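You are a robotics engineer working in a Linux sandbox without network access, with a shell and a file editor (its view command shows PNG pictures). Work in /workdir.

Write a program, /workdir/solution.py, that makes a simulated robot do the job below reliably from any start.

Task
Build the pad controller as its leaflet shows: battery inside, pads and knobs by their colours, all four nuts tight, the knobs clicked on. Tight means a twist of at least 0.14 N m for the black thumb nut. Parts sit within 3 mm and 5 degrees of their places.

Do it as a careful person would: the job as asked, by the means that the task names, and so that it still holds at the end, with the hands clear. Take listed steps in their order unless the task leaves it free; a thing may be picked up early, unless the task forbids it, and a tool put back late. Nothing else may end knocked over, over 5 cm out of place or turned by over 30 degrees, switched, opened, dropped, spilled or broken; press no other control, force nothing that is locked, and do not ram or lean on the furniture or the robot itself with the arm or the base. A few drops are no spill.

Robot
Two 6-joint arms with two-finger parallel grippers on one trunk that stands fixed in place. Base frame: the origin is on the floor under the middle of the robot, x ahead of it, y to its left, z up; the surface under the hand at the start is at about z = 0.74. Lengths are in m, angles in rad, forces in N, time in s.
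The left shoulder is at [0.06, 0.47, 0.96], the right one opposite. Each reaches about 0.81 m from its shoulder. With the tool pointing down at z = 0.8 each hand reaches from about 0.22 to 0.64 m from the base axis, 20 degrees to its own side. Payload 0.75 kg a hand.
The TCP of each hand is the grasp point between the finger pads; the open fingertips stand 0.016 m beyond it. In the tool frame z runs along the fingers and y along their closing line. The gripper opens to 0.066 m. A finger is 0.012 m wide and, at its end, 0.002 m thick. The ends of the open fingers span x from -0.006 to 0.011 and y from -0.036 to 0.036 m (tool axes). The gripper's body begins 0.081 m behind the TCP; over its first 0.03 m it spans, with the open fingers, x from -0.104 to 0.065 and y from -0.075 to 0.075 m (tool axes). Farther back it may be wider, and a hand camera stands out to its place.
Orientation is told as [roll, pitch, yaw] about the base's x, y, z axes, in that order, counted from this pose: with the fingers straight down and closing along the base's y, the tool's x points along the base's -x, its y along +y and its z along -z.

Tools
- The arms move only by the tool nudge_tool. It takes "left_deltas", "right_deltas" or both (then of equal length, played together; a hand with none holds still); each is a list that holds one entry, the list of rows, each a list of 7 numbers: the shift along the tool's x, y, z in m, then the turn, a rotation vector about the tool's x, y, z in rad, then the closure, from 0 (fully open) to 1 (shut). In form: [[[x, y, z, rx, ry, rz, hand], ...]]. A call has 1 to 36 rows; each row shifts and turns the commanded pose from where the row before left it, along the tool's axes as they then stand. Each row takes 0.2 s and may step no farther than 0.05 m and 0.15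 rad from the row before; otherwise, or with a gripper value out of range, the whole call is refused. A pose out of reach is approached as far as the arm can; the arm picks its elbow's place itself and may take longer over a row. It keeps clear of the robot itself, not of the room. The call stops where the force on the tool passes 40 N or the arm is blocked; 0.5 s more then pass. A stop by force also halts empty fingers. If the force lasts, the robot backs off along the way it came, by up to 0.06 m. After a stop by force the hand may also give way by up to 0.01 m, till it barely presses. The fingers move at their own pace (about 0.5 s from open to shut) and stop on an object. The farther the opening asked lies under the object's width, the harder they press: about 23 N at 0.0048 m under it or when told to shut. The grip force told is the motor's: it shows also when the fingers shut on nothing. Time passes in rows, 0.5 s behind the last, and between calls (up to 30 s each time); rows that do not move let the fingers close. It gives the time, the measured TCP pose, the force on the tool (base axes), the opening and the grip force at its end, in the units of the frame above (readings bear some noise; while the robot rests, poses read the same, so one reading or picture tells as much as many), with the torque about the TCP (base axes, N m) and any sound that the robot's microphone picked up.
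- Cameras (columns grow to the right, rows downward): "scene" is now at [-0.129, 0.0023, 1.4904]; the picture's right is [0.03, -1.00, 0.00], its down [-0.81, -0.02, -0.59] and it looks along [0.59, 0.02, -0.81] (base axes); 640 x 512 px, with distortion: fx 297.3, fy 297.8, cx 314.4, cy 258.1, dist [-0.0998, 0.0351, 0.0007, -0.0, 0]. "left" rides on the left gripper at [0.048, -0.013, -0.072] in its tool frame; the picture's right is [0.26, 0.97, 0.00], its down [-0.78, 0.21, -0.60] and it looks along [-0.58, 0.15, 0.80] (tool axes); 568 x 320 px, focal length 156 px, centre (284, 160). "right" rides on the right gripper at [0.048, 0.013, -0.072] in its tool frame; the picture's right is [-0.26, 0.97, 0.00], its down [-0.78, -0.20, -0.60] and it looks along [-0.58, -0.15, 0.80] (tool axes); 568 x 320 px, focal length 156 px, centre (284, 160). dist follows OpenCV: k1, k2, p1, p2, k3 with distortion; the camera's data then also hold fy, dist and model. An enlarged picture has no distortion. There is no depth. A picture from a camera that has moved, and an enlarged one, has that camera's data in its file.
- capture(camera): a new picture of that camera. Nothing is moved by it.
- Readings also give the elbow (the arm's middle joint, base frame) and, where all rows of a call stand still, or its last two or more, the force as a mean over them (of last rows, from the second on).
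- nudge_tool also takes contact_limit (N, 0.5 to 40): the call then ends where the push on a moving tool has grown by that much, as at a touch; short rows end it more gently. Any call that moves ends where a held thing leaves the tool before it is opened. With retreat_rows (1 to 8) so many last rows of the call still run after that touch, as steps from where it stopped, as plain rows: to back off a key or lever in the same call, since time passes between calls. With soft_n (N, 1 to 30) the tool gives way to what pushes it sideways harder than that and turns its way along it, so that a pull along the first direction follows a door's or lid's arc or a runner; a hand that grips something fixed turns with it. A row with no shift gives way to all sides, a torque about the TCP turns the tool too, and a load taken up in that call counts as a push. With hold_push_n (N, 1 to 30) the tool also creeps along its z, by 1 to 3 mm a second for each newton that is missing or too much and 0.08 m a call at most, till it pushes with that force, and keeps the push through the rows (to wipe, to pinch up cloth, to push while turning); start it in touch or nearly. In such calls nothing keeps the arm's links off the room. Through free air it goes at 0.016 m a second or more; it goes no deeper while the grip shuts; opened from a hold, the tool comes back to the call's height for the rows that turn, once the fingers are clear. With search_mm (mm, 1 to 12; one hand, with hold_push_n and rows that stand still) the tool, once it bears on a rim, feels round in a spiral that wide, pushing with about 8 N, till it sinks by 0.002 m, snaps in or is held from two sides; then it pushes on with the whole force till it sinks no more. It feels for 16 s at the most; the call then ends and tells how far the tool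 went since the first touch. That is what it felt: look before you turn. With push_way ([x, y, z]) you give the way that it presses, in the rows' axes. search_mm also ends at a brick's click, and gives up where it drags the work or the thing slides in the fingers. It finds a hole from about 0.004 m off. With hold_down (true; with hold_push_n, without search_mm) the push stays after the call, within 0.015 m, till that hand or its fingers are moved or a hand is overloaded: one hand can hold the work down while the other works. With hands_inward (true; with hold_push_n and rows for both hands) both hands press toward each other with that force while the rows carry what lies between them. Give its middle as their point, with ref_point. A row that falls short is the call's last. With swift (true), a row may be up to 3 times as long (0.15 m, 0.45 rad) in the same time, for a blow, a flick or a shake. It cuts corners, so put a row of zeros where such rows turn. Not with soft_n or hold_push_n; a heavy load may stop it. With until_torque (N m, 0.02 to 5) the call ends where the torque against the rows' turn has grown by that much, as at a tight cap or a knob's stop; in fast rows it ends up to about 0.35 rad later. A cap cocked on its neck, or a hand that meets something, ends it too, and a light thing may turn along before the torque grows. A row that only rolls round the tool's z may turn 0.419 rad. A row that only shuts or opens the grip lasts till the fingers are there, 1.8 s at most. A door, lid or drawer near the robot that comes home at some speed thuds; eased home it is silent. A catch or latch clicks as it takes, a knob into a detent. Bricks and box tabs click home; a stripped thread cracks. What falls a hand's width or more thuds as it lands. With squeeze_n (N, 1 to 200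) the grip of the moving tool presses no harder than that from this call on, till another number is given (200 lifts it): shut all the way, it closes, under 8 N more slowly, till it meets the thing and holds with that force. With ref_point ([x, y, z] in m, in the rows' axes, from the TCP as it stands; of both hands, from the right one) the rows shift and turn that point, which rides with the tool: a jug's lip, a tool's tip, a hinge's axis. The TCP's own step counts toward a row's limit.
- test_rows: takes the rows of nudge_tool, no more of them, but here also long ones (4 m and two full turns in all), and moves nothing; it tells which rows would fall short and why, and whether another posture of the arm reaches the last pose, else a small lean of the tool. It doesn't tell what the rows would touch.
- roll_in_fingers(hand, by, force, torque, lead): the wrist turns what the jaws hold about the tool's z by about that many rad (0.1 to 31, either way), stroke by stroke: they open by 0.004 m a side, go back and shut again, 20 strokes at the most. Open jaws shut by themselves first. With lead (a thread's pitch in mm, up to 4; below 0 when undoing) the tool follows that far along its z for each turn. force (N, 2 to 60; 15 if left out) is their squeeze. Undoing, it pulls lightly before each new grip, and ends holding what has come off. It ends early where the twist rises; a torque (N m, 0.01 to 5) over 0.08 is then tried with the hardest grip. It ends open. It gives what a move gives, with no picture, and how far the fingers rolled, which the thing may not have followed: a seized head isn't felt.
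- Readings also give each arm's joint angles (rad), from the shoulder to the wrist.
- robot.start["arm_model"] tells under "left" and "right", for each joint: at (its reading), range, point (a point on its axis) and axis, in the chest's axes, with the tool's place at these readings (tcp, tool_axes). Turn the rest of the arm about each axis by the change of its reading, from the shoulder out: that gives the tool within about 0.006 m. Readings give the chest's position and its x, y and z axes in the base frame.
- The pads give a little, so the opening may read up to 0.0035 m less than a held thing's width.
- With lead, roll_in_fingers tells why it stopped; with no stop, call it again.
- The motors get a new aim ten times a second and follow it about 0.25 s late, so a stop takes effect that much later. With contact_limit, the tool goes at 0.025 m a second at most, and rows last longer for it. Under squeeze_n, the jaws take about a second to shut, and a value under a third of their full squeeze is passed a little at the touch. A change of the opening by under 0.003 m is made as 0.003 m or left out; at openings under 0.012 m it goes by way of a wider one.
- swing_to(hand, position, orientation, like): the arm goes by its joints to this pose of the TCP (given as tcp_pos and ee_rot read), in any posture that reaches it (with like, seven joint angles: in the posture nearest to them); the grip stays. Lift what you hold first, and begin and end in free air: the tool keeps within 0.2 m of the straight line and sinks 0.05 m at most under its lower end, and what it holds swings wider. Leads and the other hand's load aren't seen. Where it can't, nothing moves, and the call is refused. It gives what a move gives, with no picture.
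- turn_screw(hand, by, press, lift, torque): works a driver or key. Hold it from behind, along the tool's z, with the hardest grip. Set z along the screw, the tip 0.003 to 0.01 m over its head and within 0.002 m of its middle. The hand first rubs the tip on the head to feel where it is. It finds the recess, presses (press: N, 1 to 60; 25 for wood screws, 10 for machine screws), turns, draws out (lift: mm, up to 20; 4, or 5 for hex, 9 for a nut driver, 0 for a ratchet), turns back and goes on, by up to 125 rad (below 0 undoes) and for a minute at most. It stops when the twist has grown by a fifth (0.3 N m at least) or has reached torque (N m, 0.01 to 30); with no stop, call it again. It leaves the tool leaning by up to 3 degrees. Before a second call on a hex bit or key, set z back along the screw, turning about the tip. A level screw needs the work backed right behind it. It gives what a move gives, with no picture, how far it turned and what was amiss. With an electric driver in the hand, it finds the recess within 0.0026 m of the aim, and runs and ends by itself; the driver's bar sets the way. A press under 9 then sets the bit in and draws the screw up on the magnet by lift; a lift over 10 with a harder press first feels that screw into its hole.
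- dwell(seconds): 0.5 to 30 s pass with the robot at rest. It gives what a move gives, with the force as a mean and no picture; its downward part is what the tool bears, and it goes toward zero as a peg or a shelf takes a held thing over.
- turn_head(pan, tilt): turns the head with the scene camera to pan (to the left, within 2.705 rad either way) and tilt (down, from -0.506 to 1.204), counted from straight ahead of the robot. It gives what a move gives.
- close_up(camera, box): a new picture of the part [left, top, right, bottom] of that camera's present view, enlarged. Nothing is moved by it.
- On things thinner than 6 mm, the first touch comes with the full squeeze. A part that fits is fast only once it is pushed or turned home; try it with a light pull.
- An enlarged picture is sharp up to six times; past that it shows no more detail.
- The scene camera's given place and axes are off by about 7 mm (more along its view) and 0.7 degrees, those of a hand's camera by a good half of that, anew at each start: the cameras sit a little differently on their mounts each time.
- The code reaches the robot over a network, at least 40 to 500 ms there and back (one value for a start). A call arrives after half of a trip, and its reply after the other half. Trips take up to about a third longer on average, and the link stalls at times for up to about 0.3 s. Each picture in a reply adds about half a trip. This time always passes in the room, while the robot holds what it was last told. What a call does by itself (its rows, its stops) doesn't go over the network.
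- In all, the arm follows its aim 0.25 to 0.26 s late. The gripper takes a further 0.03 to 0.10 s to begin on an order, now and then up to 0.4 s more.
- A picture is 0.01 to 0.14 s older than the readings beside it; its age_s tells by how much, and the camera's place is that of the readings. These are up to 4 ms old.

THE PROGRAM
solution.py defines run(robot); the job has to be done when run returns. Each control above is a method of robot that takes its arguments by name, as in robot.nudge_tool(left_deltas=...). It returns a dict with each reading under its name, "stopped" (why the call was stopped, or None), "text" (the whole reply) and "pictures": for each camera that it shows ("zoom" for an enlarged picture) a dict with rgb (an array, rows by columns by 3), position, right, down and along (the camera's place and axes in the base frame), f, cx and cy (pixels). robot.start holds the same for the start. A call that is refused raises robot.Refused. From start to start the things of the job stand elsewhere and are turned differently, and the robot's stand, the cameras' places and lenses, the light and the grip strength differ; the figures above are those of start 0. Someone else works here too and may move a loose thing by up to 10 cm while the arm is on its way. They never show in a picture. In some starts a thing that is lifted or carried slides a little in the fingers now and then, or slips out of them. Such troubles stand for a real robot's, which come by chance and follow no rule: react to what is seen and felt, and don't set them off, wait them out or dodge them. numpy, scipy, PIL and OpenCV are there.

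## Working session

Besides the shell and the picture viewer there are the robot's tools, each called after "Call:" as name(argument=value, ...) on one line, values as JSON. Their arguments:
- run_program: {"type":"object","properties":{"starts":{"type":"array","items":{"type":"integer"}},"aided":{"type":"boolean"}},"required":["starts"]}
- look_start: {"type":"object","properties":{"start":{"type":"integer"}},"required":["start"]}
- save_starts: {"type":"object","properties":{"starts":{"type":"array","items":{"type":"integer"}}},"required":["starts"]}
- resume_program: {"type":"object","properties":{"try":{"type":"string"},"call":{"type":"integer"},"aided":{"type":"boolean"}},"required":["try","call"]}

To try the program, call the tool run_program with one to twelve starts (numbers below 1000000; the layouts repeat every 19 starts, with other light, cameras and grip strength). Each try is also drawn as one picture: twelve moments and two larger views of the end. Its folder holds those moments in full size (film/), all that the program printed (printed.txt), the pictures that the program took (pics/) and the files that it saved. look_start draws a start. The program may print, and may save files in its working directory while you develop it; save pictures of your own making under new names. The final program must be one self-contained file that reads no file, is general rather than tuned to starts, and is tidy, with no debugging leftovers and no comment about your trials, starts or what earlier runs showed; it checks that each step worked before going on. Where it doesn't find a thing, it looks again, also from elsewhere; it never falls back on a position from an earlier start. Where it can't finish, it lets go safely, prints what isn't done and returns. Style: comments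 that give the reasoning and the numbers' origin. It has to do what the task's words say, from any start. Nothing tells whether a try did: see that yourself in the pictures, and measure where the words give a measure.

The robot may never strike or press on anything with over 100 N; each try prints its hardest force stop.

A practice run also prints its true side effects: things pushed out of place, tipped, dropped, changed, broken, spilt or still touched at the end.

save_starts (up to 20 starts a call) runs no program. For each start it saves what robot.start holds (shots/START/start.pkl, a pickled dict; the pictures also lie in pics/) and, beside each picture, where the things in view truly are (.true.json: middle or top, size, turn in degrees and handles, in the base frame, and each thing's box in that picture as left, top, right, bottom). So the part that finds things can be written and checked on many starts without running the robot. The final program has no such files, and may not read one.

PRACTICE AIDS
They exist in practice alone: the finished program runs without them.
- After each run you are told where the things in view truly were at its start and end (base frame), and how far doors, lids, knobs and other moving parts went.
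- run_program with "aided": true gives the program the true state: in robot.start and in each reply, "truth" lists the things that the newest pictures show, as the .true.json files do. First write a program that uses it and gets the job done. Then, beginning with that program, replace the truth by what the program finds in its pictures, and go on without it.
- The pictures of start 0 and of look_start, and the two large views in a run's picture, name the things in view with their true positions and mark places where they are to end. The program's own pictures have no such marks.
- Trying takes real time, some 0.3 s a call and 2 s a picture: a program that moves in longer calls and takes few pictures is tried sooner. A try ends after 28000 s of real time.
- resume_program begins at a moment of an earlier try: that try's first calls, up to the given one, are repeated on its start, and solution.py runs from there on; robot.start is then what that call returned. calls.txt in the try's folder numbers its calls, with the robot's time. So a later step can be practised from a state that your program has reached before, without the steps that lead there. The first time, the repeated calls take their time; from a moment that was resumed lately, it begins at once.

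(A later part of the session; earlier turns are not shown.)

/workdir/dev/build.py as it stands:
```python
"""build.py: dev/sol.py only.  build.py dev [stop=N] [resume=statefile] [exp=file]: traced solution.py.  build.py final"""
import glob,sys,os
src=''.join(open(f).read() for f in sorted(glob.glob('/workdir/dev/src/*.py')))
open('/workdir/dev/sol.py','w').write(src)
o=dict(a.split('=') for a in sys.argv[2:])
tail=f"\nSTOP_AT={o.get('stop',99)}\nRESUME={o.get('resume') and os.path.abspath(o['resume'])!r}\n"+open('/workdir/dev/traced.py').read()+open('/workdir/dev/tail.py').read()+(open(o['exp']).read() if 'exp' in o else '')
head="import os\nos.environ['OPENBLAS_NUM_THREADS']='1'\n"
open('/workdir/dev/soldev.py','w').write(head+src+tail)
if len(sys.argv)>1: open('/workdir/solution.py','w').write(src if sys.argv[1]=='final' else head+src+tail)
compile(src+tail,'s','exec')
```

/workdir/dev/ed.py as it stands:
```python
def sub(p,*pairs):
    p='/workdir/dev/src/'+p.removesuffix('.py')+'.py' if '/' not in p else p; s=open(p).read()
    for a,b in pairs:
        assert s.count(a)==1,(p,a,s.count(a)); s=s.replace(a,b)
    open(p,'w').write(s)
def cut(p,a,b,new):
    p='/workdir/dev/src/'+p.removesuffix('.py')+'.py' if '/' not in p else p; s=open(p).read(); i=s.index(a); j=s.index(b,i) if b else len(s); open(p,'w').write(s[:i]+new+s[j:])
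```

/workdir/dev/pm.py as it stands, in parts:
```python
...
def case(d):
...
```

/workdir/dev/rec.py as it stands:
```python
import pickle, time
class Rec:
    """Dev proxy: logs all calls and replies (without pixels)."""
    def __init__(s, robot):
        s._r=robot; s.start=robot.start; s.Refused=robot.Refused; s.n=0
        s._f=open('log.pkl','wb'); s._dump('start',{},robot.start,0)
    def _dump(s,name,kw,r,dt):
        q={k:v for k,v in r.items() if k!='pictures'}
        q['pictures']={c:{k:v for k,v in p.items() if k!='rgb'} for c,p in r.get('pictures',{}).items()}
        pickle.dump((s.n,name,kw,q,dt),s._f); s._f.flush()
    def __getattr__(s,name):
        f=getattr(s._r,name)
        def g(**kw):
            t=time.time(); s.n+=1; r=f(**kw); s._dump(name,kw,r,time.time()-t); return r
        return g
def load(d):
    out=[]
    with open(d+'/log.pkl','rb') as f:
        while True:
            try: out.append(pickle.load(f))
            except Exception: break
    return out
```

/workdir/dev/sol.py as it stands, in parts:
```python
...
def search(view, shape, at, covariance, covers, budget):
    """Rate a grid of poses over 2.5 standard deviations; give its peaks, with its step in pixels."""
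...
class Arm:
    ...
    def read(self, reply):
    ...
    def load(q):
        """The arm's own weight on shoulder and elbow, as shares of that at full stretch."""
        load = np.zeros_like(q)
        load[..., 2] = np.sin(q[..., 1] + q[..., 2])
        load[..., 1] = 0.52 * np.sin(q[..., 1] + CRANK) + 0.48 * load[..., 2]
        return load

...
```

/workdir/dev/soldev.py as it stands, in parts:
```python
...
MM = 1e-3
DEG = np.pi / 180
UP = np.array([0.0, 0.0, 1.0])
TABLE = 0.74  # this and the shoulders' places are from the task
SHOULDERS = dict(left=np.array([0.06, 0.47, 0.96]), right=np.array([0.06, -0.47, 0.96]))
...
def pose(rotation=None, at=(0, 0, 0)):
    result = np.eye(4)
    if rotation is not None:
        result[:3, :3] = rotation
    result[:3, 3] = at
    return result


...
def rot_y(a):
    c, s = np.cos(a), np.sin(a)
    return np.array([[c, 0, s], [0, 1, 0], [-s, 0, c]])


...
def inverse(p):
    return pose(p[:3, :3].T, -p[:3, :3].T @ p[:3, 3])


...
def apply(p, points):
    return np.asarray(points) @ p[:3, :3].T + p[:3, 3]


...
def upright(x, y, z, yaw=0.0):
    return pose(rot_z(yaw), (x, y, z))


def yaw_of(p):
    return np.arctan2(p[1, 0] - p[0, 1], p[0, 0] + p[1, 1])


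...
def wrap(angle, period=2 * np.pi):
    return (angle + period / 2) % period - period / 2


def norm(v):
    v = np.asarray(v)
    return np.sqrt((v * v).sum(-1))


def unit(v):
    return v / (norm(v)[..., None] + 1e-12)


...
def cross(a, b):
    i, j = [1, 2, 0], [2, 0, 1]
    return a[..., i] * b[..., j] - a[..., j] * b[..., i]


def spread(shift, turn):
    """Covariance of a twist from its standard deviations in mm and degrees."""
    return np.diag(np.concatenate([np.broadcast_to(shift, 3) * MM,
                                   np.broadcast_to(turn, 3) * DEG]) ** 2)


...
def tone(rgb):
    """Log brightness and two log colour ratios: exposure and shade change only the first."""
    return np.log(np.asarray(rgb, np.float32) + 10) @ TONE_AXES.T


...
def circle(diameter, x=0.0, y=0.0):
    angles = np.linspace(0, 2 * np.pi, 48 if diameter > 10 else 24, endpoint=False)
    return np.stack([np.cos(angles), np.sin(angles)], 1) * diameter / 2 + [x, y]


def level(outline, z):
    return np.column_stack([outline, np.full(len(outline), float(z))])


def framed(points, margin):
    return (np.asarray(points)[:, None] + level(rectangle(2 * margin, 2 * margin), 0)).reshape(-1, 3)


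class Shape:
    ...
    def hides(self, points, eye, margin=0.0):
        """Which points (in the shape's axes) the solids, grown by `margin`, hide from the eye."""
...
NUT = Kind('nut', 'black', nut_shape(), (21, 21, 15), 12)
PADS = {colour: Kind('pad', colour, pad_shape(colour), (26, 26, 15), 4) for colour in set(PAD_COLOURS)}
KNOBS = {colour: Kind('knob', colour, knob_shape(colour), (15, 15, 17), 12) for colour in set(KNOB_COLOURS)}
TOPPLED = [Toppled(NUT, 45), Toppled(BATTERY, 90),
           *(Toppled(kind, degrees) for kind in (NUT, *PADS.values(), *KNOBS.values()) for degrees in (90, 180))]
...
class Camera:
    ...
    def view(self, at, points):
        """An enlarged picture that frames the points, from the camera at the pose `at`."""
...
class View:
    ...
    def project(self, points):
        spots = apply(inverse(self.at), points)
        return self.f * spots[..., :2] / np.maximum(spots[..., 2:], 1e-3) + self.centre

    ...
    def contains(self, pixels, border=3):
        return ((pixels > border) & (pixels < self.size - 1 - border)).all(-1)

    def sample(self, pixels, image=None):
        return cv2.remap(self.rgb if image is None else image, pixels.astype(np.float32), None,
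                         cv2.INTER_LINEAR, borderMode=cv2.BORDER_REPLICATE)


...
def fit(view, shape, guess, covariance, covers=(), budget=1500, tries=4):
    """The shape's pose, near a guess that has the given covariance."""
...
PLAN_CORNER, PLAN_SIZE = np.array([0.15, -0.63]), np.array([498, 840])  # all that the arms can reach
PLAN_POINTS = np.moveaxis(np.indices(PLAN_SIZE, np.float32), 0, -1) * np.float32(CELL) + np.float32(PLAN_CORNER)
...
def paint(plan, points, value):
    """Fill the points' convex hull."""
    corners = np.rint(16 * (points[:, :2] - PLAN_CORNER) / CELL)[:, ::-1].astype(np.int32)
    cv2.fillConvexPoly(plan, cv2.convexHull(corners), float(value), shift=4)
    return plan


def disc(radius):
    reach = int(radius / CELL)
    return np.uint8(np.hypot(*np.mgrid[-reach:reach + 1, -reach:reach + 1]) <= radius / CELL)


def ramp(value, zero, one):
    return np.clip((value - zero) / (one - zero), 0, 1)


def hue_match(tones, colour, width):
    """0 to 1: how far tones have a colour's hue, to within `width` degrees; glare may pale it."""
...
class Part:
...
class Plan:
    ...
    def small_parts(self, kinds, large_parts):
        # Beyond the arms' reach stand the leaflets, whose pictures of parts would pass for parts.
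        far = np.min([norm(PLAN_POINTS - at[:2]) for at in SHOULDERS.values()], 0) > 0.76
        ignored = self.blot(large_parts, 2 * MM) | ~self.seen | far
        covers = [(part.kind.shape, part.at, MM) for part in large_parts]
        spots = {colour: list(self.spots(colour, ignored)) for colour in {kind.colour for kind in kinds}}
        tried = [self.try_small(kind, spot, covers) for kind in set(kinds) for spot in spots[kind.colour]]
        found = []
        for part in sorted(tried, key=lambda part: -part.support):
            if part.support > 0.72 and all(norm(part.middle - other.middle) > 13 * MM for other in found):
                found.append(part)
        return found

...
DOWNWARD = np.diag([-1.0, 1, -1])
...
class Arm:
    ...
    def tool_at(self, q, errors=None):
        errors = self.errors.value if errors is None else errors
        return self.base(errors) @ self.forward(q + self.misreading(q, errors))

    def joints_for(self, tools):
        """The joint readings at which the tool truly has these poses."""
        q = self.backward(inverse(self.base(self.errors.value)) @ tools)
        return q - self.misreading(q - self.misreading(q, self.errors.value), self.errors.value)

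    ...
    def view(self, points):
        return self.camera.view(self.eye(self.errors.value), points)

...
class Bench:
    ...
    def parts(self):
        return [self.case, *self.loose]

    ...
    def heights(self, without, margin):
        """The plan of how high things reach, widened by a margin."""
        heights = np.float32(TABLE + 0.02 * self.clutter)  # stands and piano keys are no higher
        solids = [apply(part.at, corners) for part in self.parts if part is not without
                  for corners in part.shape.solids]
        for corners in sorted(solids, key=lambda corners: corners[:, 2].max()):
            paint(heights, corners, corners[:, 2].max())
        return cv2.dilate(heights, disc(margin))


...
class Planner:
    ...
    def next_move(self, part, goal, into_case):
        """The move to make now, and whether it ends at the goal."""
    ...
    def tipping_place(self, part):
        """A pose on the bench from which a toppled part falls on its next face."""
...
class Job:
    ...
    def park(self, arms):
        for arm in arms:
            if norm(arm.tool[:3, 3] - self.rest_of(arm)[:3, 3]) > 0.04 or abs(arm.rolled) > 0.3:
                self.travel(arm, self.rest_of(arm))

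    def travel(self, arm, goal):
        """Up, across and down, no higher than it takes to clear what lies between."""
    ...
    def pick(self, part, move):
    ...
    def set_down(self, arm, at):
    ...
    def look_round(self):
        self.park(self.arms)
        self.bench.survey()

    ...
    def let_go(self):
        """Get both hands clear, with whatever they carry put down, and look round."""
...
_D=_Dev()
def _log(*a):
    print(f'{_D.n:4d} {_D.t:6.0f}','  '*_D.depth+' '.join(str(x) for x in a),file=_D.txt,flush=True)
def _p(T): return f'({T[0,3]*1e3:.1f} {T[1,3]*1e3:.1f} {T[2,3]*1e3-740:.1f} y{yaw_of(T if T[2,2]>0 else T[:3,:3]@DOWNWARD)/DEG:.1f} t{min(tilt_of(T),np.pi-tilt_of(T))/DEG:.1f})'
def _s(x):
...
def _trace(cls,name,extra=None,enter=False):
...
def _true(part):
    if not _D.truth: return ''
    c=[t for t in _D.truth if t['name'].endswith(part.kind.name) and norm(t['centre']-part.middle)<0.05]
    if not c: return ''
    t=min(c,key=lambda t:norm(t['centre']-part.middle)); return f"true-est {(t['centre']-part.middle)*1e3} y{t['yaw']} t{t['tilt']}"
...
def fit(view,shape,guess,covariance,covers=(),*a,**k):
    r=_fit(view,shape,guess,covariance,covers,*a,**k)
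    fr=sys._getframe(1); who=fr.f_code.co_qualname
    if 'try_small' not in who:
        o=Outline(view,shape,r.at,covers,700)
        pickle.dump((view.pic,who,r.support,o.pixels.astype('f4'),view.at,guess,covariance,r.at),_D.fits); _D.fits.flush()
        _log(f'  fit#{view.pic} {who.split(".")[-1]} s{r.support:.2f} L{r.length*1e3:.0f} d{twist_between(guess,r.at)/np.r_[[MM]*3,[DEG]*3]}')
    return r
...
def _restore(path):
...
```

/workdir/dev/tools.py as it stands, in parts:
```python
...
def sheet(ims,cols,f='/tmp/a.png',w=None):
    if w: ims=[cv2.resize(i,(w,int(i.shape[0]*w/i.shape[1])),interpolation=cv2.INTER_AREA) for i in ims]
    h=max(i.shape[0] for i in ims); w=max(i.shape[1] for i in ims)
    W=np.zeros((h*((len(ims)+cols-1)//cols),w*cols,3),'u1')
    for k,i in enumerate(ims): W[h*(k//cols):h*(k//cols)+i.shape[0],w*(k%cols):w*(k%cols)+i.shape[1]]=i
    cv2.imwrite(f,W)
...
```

```bash
cd /workdir; cat >> dev/src/70_bench.py <<'EOF'

    def likely_spots(self, view, covers, colour):
        """Where a view shows this colour, a small part's half height over the bench or the case."""
        heights = cv2.morphologyEx(relief([self.case], TABLE), cv2.MORPH_OPEN, disc(4 * MM))  # nothing stays on a pin
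        spots = np.dstack([PLAN_POINTS, cv2.dilate(heights, disc(4 * MM)) + 8 * MM])[::3, ::3].reshape(-1, 3)
        spots = spots[view.contains(view.project(spots)) & within_reach(spots)]
        for shape, at, _ in covers:
            spots = spots[~shape.hides(apply(inverse(at), spots), apply(inverse(at), view.at[:3, 3]))]
        if not len(spots):
            return
        tones = tone(view.sample(view.project(spots[:, None] + level(circle(9)[::3], 0) * MM)))
        around = tone(view.rgb[::8, ::8]).reshape(-1, 3)
        tones -= np.median(around[np.argsort(norm(around[:, 1:]))[:len(around) // 2]], 0)
        dark = ramp(tones[..., 0], 0, -0.5) * ramp(norm(tones[..., 1:]), 0.35, 0.22)
        score = (dark if colour == 'black' else hue_match(tones, colour, 16)).mean(1)
        rays = spots - view.at[:3, 3]
        known = [part.middle for part in self.loose if part.kind.colour == colour]
        known += [apply(self.case.at @ slot.at, slot.kind.middle) for slot in self.slots
                  if slot.filled is not None and slot.kind.colour == colour and not slot.kind.large]
        for _ in range(80):
            for point in known:
                score[norm(cross(rays, unit(point - view.at[:3, 3]))) < 13 * MM] = 0
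            if score.max() < 0.3:
                return
            known = [spots[score.argmax()]]
            yield known[0]

    def comb(self, view, covers, kind):
        """The best match in a view for a small part that may lie anywhere and any way up."""
        best = Part(kind, pose(), 0.0)
        for spot in self.likely_spots(view, covers, kind.colour):
            for lying in [kind] + [other for other in TOPPLED if other.proper is kind]:
                for yaw in np.arange(0, 360 / lying.turns, 30) * DEG:
                    guess = upright(*spot - 8 * MM * UP, yaw)
                    rough = spot[2] > TABLE + 10 * MM
                    doubt = spread([3, 3, 0.2 + 3 * rough], [0.2 + 8 * rough, 0.2 + 8 * rough, 8 * (not lying.round)])
                    found = fit(view, lying.shape, guess, doubt, covers, 500 + 1500 * rough, 1)
                    if found.support > best.support:
                        best = Part(lying, found.tempered, found.support)
            if best.support > 0.9:
                break
        return best
EOF
cat > /tmp/e.py <<'EOF'
import sys; sys.path.insert(0,'/workdir/dev')
from ed import *
cut('70_bench',"        heights = np.float32(TABLE + 0.02","    def likely_spots",'''        floor = TABLE + 0.02 * self.clutter  # stands and piano keys are no higher
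        return cv2.dilate(relief([part for part in self.parts if part is not without], floor), disc(margin))

''')
sub('50_finding',("def disc(radius):",'''def relief(parts, floor):
    heights = np.zeros(PLAN_SIZE, np.float32) + np.float32(floor)
    solids = [apply(part.at, corners) for part in parts for corners in part.shape.solids]
    for corners in sorted(solids, key=lambda corners: corners[:, 2].max()):
        paint(heights, corners, corners[:, 2].max())
    return heights


def within_reach(points):
    """Beyond the arms' reach stand the leaflets, whose pictures of parts would pass for parts."""
    return np.min([norm(points[..., :2] - at[:2]) for at in SHOULDERS.values()], 0) < 0.76


def disc(radius):'''),
("""        # Beyond the arms' reach stand the leaflets, whose pictures of parts would pass for parts.
        far = np.min([norm(PLAN_POINTS - at[:2]) for at in SHOULDERS.values()], 0) > 0.76
""",""),("| ~self.seen | far","| ~self.seen | ~within_reach(PLAN_POINTS)"))
EOF
python /tmp/e.py; cat > dev/exp/topple.py <<'EOF'
_trace(Bench,'comb',lambda s,*a:'')
def _lying(proper,angle):
    turn = rot_y(angle * DEG); points = np.vstack(proper.shape.solids) @ turn.T
    return pose(turn, -points.min(0) - np.ptp(points, axis=0) * [0.5, 0.5, 0])
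def experiment(job):
    b=job.bench; job.look_round()
    for kind in (KNOBS['orange'],KNOBS['black'],NUT,PADS['green'],PADS['red']):
        part=next(p for p in b.loose if p.kind is kind); deg=0
        for n in range(2):
          try:
            keep=getattr(part.kind,'tipped',None); part.kind.tipped=_lying(kind,deg+72)@inverse(_lying(kind,deg))
            turns=part.kind.variants; part.kind.variants=turns[:1] if deg else turns
            goal=job.planner.tipping_place(part); part.kind.tipped=keep
            for _ in range(3):
                move,last=job.planner.next_move(part,goal,False); job.pick(part,move)
                try: job.set_down(move.arm,move.goal)
                except Trouble: pass
                if last: break
            mid=apply(goal,part.kind.middle); arm=move.arm
            for roll in (0,2.0):
                q=arm.joints_for(pose(DOWNWARD,mid+0.055*UP)); q[5]=roll; job.travel(arm,arm.tool_at(q))
                v=arm.view(framed([mid],0.035)); pickle.dump((str(kind),deg+90,v.rgb.astype('u1'),v.f,v.centre,v.at,mid,_D.truth,arm.gap,arm.tool),open(f'top_{_D.pic}.pkl','wb'))
            job.park(job.arms); b.loose.remove(part)
            v=b.view(framed([mid],0.1)); pickle.dump((str(kind),deg+90,v.rgb.astype('u1'),v.f,v.centre,v.at,mid,_D.truth,None,None),open(f'top_{_D.pic}.pkl','wb'))
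            part=b.comb(v,[(p.shape,p.at,MM) for p in b.parts],kind); _log('FOUND',part.kind.size,part.support,_true(part))
            deg=90; lying=next(k for k in TOPPLED[1:] if k.proper is kind)
            if abs(wrap(yaw_of(part.at)-np.arctan2(-goal[0,1],goal[1,1])))>np.pi/2: part.at=part.at@upright(0,0,0,np.pi)
            ok=part.kind is lying; b.loose.append(part)
            if not ok: break
          except Trouble as t: job.let_go(); break
EOF
sed -i "s/if 'try_small' not in who:/if 'try_small' not in who and 'comb' not in who:/" dev/tail.py
python dev/build.py dev resume=runs/022_start6/state_0254_slot2.pkl exp=dev/exp/topple.py
python - <<'EOF'
import sys,io; sys.path.insert(0,'/workdir/dev')
import soldev as S
from soldev import *
S._D.txt=io.StringIO(); S._D.robot=None
job=S._restore('runs/022_start6/state_0254_slot2.pkl')
import time
for k in TOPPLED[:6]+TOPPLED[-2:]:
  for yaw in (0,2,4):
    p=Part(k,upright(.45,-.15,TABLE,yaw)); t=time.time()
    g=job.planner.tipping_place(p); m,last=job.planner.next_move(p,g,False); print(k,k.size*1e3,S._p(g),S._s(m),last,round(time.time()-t,1))
EOF
```

```text
nut [22.4 20.7 22.4] (372.1 -360.0 1.6 y180.0 t45.0) move right c11.1 lean-10 at[-0.7  0.   8.1] gy180 ->(372.1 -360.0 1.6 y180.0 t45.0) True 0.4
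nut [22.4 20.7 22.4] (372.1 -360.0 1.6 y180.0 t45.0) move right c1.1 lean-28 at[-1.9  0.   9.6] gy180 ->(372.1 -360.0 1.6 y180.0 t45.0) True 0.1
nut [22.4 20.7 22.4] (372.1 -360.0 1.6 y180.0 t45.0) move right c0.1 lean-10 at[-0.7  0.   8.1] gy180 ->(372.1 -360.0 1.6 y180.0 t45.0) True 0.1
battery [17.  44.7 26.1] (393.8 -390.7 8.1 y-120.0 t72.0) move right c10.8 lean0 at[0.  0.  9.1] gy0 ->(400.0 -380.0 0.0 y90.0 t0.0) False 0.3
battery [17.  44.7 26.1] (393.8 -390.7 8.1 y-120.0 t72.0) move right c7.0 lean-36 at[-2.4  0.  12. ] gy180 ->(393.8 -390.7 8.1 y-120.0 t72.0) True 0.3
battery [17.  44.7 26.1] (393.8 -390.7 8.1 y-120.0 t72.0) move right c1.8 lean0 at[0.  0.  9.1] gy180 ->(400.0 -380.0 0.0 y-90.0 t0.0) False 0.4
nut [15.  20.7 20.7] (380.0 -350.8 5.9 y90.0 t72.0) move right c13.4 lean0 at[0.  0.  6.4] gy0 ->(400.0 -360.0 0.0 y30.0 t0.0) False 0.4
nut [15.  20.7 20.7] (380.0 -350.8 5.9 y90.0 t72.0) move right c2.2 lean20 at[-1.4  0.   8.1] gy0 ->(380.0 -360.0 0.0 y0.0 t0.0) False 0.4
nut [15.  20.7 20.7] (380.0 -350.8 5.9 y90.0 t72.0) move right c1.8 lean0 at[0.  0.  6.4] gy180 ->(420.0 -380.0 0.0 y60.0 t0.0) False 0.4
nut [20.7 20.7 15. ] (526.5 -80.0 9.8 y0.0 t72.0) move right c1.5 lean-36 at[2.4 0.  6.4] gy0 ->(526.5 -80.0 9.8 y180.0 t72.0) True 0.1
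nut [20.7 20.7 15. ] (526.5 -80.0 9.8 y0.0 t72.0) move right c1.7 lean-36 at[2.4 0.  6.4] gy0 ->(526.5 -80.0 9.8 y180.0 t72.0) True 0.1
nut [20.7 20.7 15. ] (526.5 -80.0 9.8 y0.0 t72.0) move right c1.9 lean-36 at[2.4 0.  6.4] gy0 ->(526.5 -80.0 9.8 y180.0 t72.0) True 0.1
green pad [15.  25.8 25.8] (380.0 -347.7 7.1 y90.0 t72.0) move right c10.9 lean0 at[0.  0.  8.9] gy0 ->(400.0 -360.0 0.0 y30.0 t0.0) False 0.4
green pad [15.  25.8 25.8] (380.0 -347.7 7.1 y90.0 t72.0) move right c5.1 lean-36 at[-2.4  0.  11.8] gy180 ->(380.0 -347.7 7.1 y90.0 t72.0) True 0.4
green pad [15.  25.8 25.8] (380.0 -347.7 7.1 y90.0 t72.0) move right c1.8 lean0 at[0.  0.  8.9] gy180 ->(420.0 -380.0 0.0 y60.0 t0.0) False 0.3
green pad [25.8 25.8 15. ] (487.1 -80.0 12.3 y0.0 t72.0) move right c1.6 lean-36 at[2.4 0.  6.4] gy0 ->(487.1 -80.0 12.3 y180.0 t72.0) True 0.1
green pad [25.8 25.8 15. ] (487.1 -80.0 12.3 y0.0 t72.0) move right c10.7 lean-36 at[2.4 0.  6.4] gy0 ->(487.1 -80.0 12.3 y180.0 t72.0) True 0.2
green pad [25.8 25.8 15. ] (487.1 -80.0 12.3 y0.0 t72.0) move right c2.1 lean0 at[0.  0.  3.5] gy0 ->(300.0 -200.0 0.0 y30.0 t0.0) False 0.2
purple knob [17. 15. 15.] (416.4 -393.8 8.1 y120.0 t72.0) move right c16.3 lean0 at[0.  0.  3.5] gy0 ->(420.0 -380.0 0.0 y-30.0 t0.0) False 0.4
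purple knob [17. 15. 15.] (416.4 -393.8 8.1 y120.0 t72.0) move right c1.8 lean10 at[-0.7  0.   4.4] gy0 ->(400.0 -360.0 0.0 y30.0 t0.0) False 0.4
purple knob [17. 15. 15.] (416.4 -393.8 8.1 y120.0 t72.0) move right c1.8 lean0 at[0.  0.  3.5] gy180 ->(420.0 -380.0 0.0 y-30.0 t0.0) False 0.3
purple knob [15. 15. 17.] (528.1 -80.0 7.0 y0.0 t72.0) move right c1.5 lean-36 at[2.4 0.  7.4] gy0 ->(528.1 -80.0 7.0 y180.0 t72.0) True 0.1
purple knob [15. 15. 17.] (528.1 -80.0 7.0 y0.0 t72.0) move right c1.7 lean-36 at[2.4 0.  7.4] gy0 ->(528.1 -80.0 7.0 y180.0 t72.0) True 0.1
purple knob [15. 15. 17.] (528.1 -80.0 7.0 y0.0 t72.0) move right c1.9 lean-36 at[2.4 0.  7.4] gy0 ->(528.1 -80.0 7.0 y180.0 t72.0) True 0.1
```

Call:
resume_program(try="022_start6", call=254, aided=true)

```text
start 6: the program ran to its end; ended at 837 s after 315 calls; force stops 0; side effects: none; picture: runs/026_start6/film.png
truly, at the start (base frame, m): pad controller case middle [0.563, 0.018, 0.765], turned 91.0 degrees; block battery middle [0.443, -0.017, 0.748], turned 52.0 degrees; green circuit board middle [0.475, 0.272, 0.768], turned 162.0 degrees; red drum pad middle [0.305, 0.075, 0.747], turned -95.0 degrees; yellow drum pad middle [0.349, 0.026, 0.747], turned 92.0 degrees; green drum pad middle [0.3, 0.339, 0.747], turned -78.0 degrees; blue drum pad middle [0.389, 0.229, 0.747], turned -80.0 degrees; blue drum pad middle [0.285, 0.18, 0.747], turned -114.0 degrees; red drum pad middle [0.309, 0.258, 0.747], turned -77.0 degrees; green drum pad middle [0.452, 0.143, 0.747], turned -11.0 degrees; white face plate middle [0.562, -0.281, 0.759], turned -92.0 degrees; black thumb nut middle [0.4, -0.09, 0.747], turned -58.0 degrees; black thumb nut middle [0.552,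 -0.125, 0.747], turned -28.0 degrees; black thumb nut middle [0.459, -0.336, 0.747], turned -5.0 degrees; black thumb nut middle [0.375, -0.3, 0.747], turned -12.0 degrees; small orange knob middle [0.401, -0.223, 0.748], turned 115.0 degrees
truly, at the end (base frame, m): 
calls 569 pics 84 real 427 cpu 68
```

```bash
cd /workdir; grep -E "TROUBLE|FOUND|comb|!!" runs/026_start6/trace.txt | cut -c1-200; python - <<'EOF'
import pickle,glob,sys; sys.path.insert(0,'dev')
from tools import *
ims=[]
for f in sorted(glob.glob('runs/026_start6/top_*.pkl'),key=lambda f:int(f.split('_')[-1][:-4])):
    k,deg,rgb,fo,c,at,mid,tr,gap,tool=pickle.load(open(f,'rb'))
    s=apply(inverse(at),mid); p=fo*s[:2]/s[2]+c; r=fo*0.03/s[2]
    M=np.array([[120/r,0,120-p[0]*120/r],[0,120/r,120-p[1]*120/r]]); im=cv2.warpAffine(rgb[...,::-1].copy(),M,(240,240),flags=cv2.INTER_CUBIC)
    im=np.uint8(255*(im/255)**0.7); cv2.putText(im,f'{k} {deg} #{f.split("_")[-1][:-4]}',(2,14),0,.45,(0,255,255),1); ims.append(im)
sheet(ims,6,w=240)
EOF
```

```text
 279    361   TROUBLE sight the orange knob is not where it was
 285    376 comb . . orange knob = orange knob(303.5 -199.9 0.0 y3.0 t0.0)   [6.9 cpu]
 285    376 FOUND [0. 0. 0.] 0.9468334219227098 true-est [ 8.5 -5.1 -0.5] y93.0 t90
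 333    454 comb . . orange knob = orange knob(305.3 -204.4 0.0 y0.0 t0.0)   [6.8 cpu]
 333    454 FOUND [0. 0. 0.] 0.9350001925513857 true-est [ 7.7 -4.6 -0.5] y-42.0 t180
 359    501 comb . . black knob = black knob(323.4 -256.9 0.0 y178.7 t0.0)   [1.6 cpu]
 359    501 FOUND [0. 0. 0.] 0.935801634209861 true-est [-10.4  47.9   0.5] y-42.0 t180
 406    566 comb . . black knob = black knob(382.5 -362.3 0.1 y0.0 t0.0)   [5.7 cpu]
 406    566 FOUND [0. 0. 0.] 0.9191782501506437 
 424    595   TROUBLE sight the nut is not where it was
 430    609 comb . . nut = nut(422.4 -320.5 0.0 y0.4 t0.0)   [33.6 cpu]
 430    609 FOUND [0. 0. 0.] 0.889524477685353 true-est [ 7.7 -5.5  0.6] y90.0 t90
 477    699 comb . . nut = nut(421.2 -319.3 0.0 y-0.0 t0.0)   [1.6 cpu]
 477    699 FOUND [0. 0. 0.] 0.9416813979744032 true-est [ 7.8 -5.7 -0.5] y101.0 t180
 495    726   TROUBLE sight the green pad is not where it was
 501    740 comb . . green pad = green pad(367.5 321.5 0.0 y-178.7 t0.0)   
 501    740 FOUND [0. 0. 0.] 0.9855557397988898 true-est [10.5 -6.5  0.1] y0.0 t90
 545    797 comb . . green pad = green pad(361.6 318.0 0.1 y-0.6 t0.0)   
 545    797 FOUND [0. 0. 0.] 0.993153998283757 true-est [11.5 -6.  -0.6] y-91.0 t180
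 563    820   TROUBLE sight the red pad is not where it was
 569    837 comb . . red pad = red pad(374.7 182.8 0.0 y59.9 t0.0)   
 569    837 FOUND [0. 0. 0.] 0.9831792173387488 
```

View /tmp/a.png

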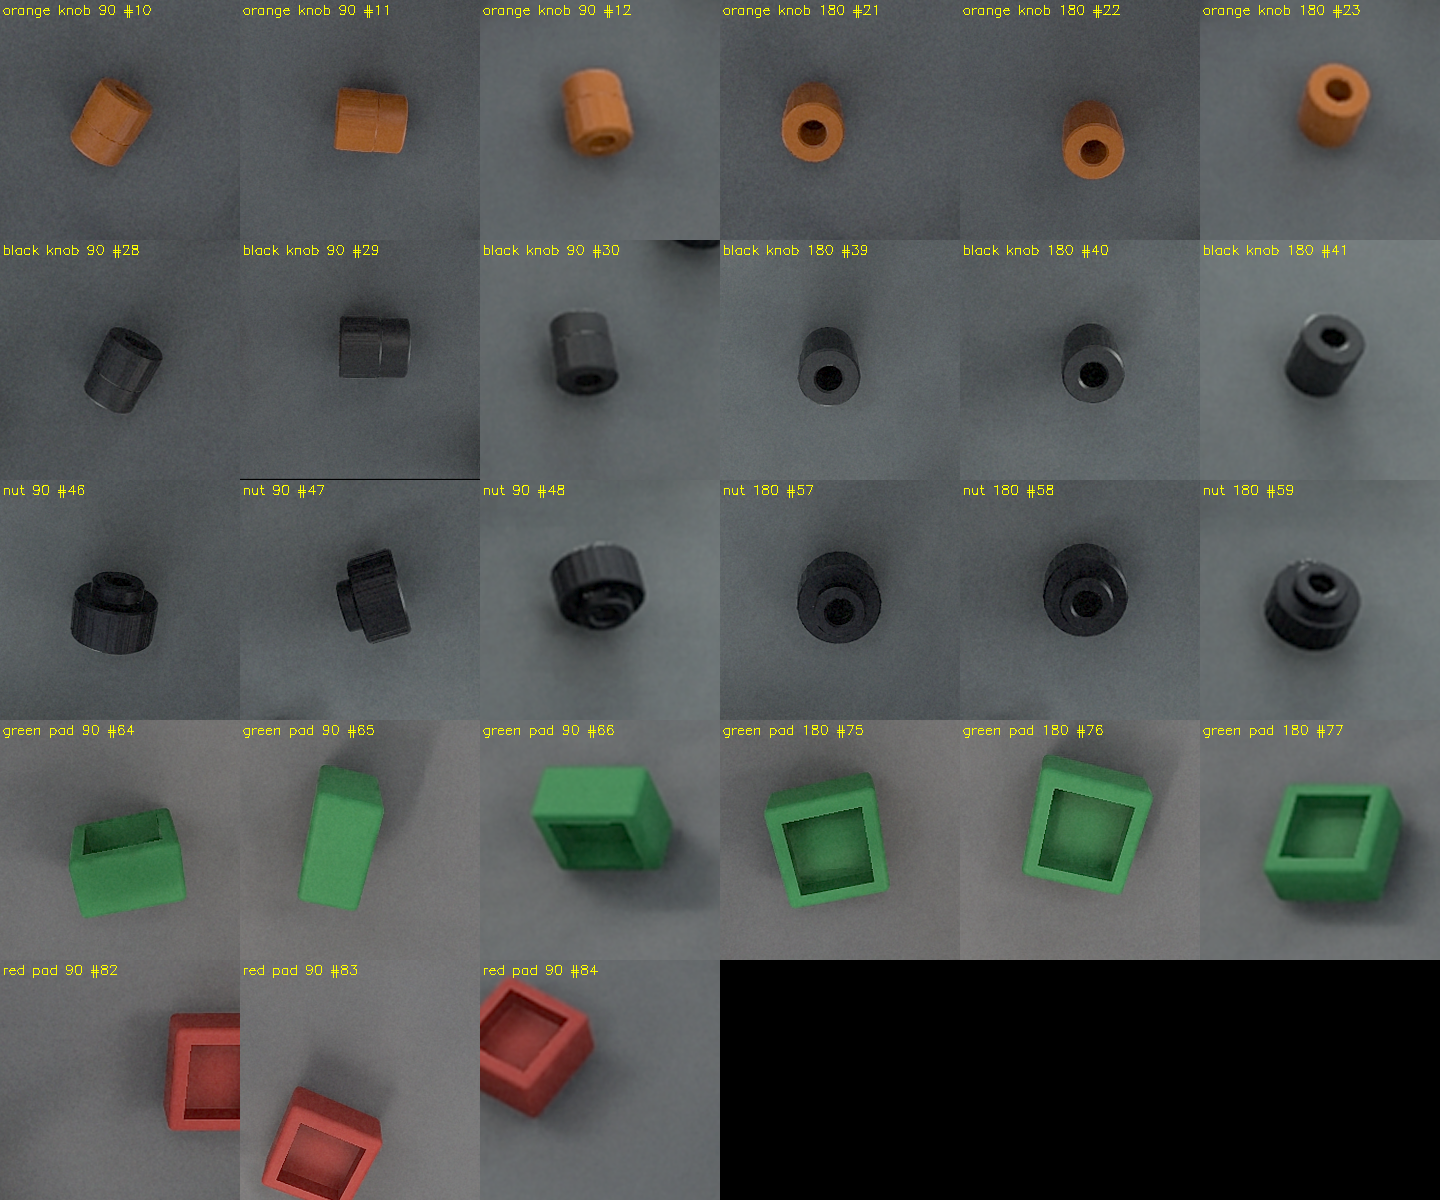

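```bash
cd /workdir; python - <<'EOF'
import re,glob,collections,numpy as np
S=collections.defaultdict(list)
for f in glob.glob('runs/022_start*/trace.txt'):
    L=open(f).read().split('\n')
    for a,b in zip(L,L[1:]):
        m=re.search(r'fit#\d+ (sight|sight_load|is_seated|gauge) s([\d.]+)',a)
        if m and 'fit#' not in b:
            k=re.search(r'(pad|knob|nut|battery|case|board|plate)',b); S[m[1],k[1] if k else '?'].append(float(m[2]))
for k in sorted(S): print(k,len(S[k]),sorted(S[k])[:12],np.median(S[k]))
EOF
```

```text
('gauge', 'knob') 10 [0.84, 0.89, 0.9, 0.9, 0.91, 0.92, 0.94, 0.94, 0.94, 0.95] 0.915
('gauge', 'nut') 81 [0.83, 0.84, 0.85, 0.85, 0.85, 0.85, 0.86, 0.86, 0.86, 0.86, 0.87, 0.87] 0.91
('is_seated', 'battery') 7 [0.81, 0.82, 0.84, 0.93, 0.94, 0.97, 0.97] 0.93
('is_seated', 'board') 6 [0.79, 0.82, 0.84, 0.87, 0.9, 0.91] 0.855
('is_seated', 'knob') 11 [0.8, 0.85, 0.86, 0.91, 0.92, 0.93, 0.93, 0.94, 0.95, 0.96, 0.96] 0.93
('is_seated', 'nut') 9 [0.86, 0.87, 0.9, 0.9, 0.9, 0.91, 0.91, 0.94, 0.94] 0.9
('is_seated', 'pad') 48 [0.78, 0.87, 0.89, 0.91, 0.91, 0.92, 0.93, 0.94, 0.94, 0.95, 0.96, 0.96] 0.98
('is_seated', 'plate') 4 [0.78, 0.79, 0.81, 0.99] 0.8
('sight', 'battery') 20 [0.82, 0.85, 0.85, 0.89, 0.89, 0.89, 0.89, 0.9, 0.9, 0.92, 0.94, 0.95] 0.9299999999999999
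('sight', 'board') 6 [0.9, 0.93, 0.93, 0.94, 0.96, 0.97] 0.935
('sight', 'case') 298 [0.35, 0.42, 0.43, 0.45, 0.48, 0.49, 0.51, 0.64, 0.65, 0.66, 0.69, 0.69] 0.83
('sight', 'knob') 38 [0.56, 0.77, 0.83, 0.87, 0.9, 0.91, 0.91, 0.91, 0.91, 0.91, 0.91, 0.92] 0.94
('sight', 'nut') 41 [0.0, 0.18, 0.82, 0.83, 0.84, 0.85, 0.86, 0.87, 0.87, 0.88, 0.88, 0.88] 0.91
('sight', 'pad') 79 [0.39, 0.96, 0.96, 0.96, 0.96, 0.96, 0.96, 0.96, 0.97, 0.97, 0.97, 0.97] 0.99
('sight', 'plate') 28 [0.92, 0.94, 0.94, 0.95, 0.95, 0.95, 0.95, 0.95, 0.95, 0.96, 0.96, 0.96] 0.96
('sight_load', '?') 325 [0.69, 0.69, 0.7, 0.7, 0.7, 0.71, 0.73, 0.74, 0.74, 0.75, 0.75, 0.76] 0.9
('sight_load', 'battery') 1 [0.46] 0.46
```

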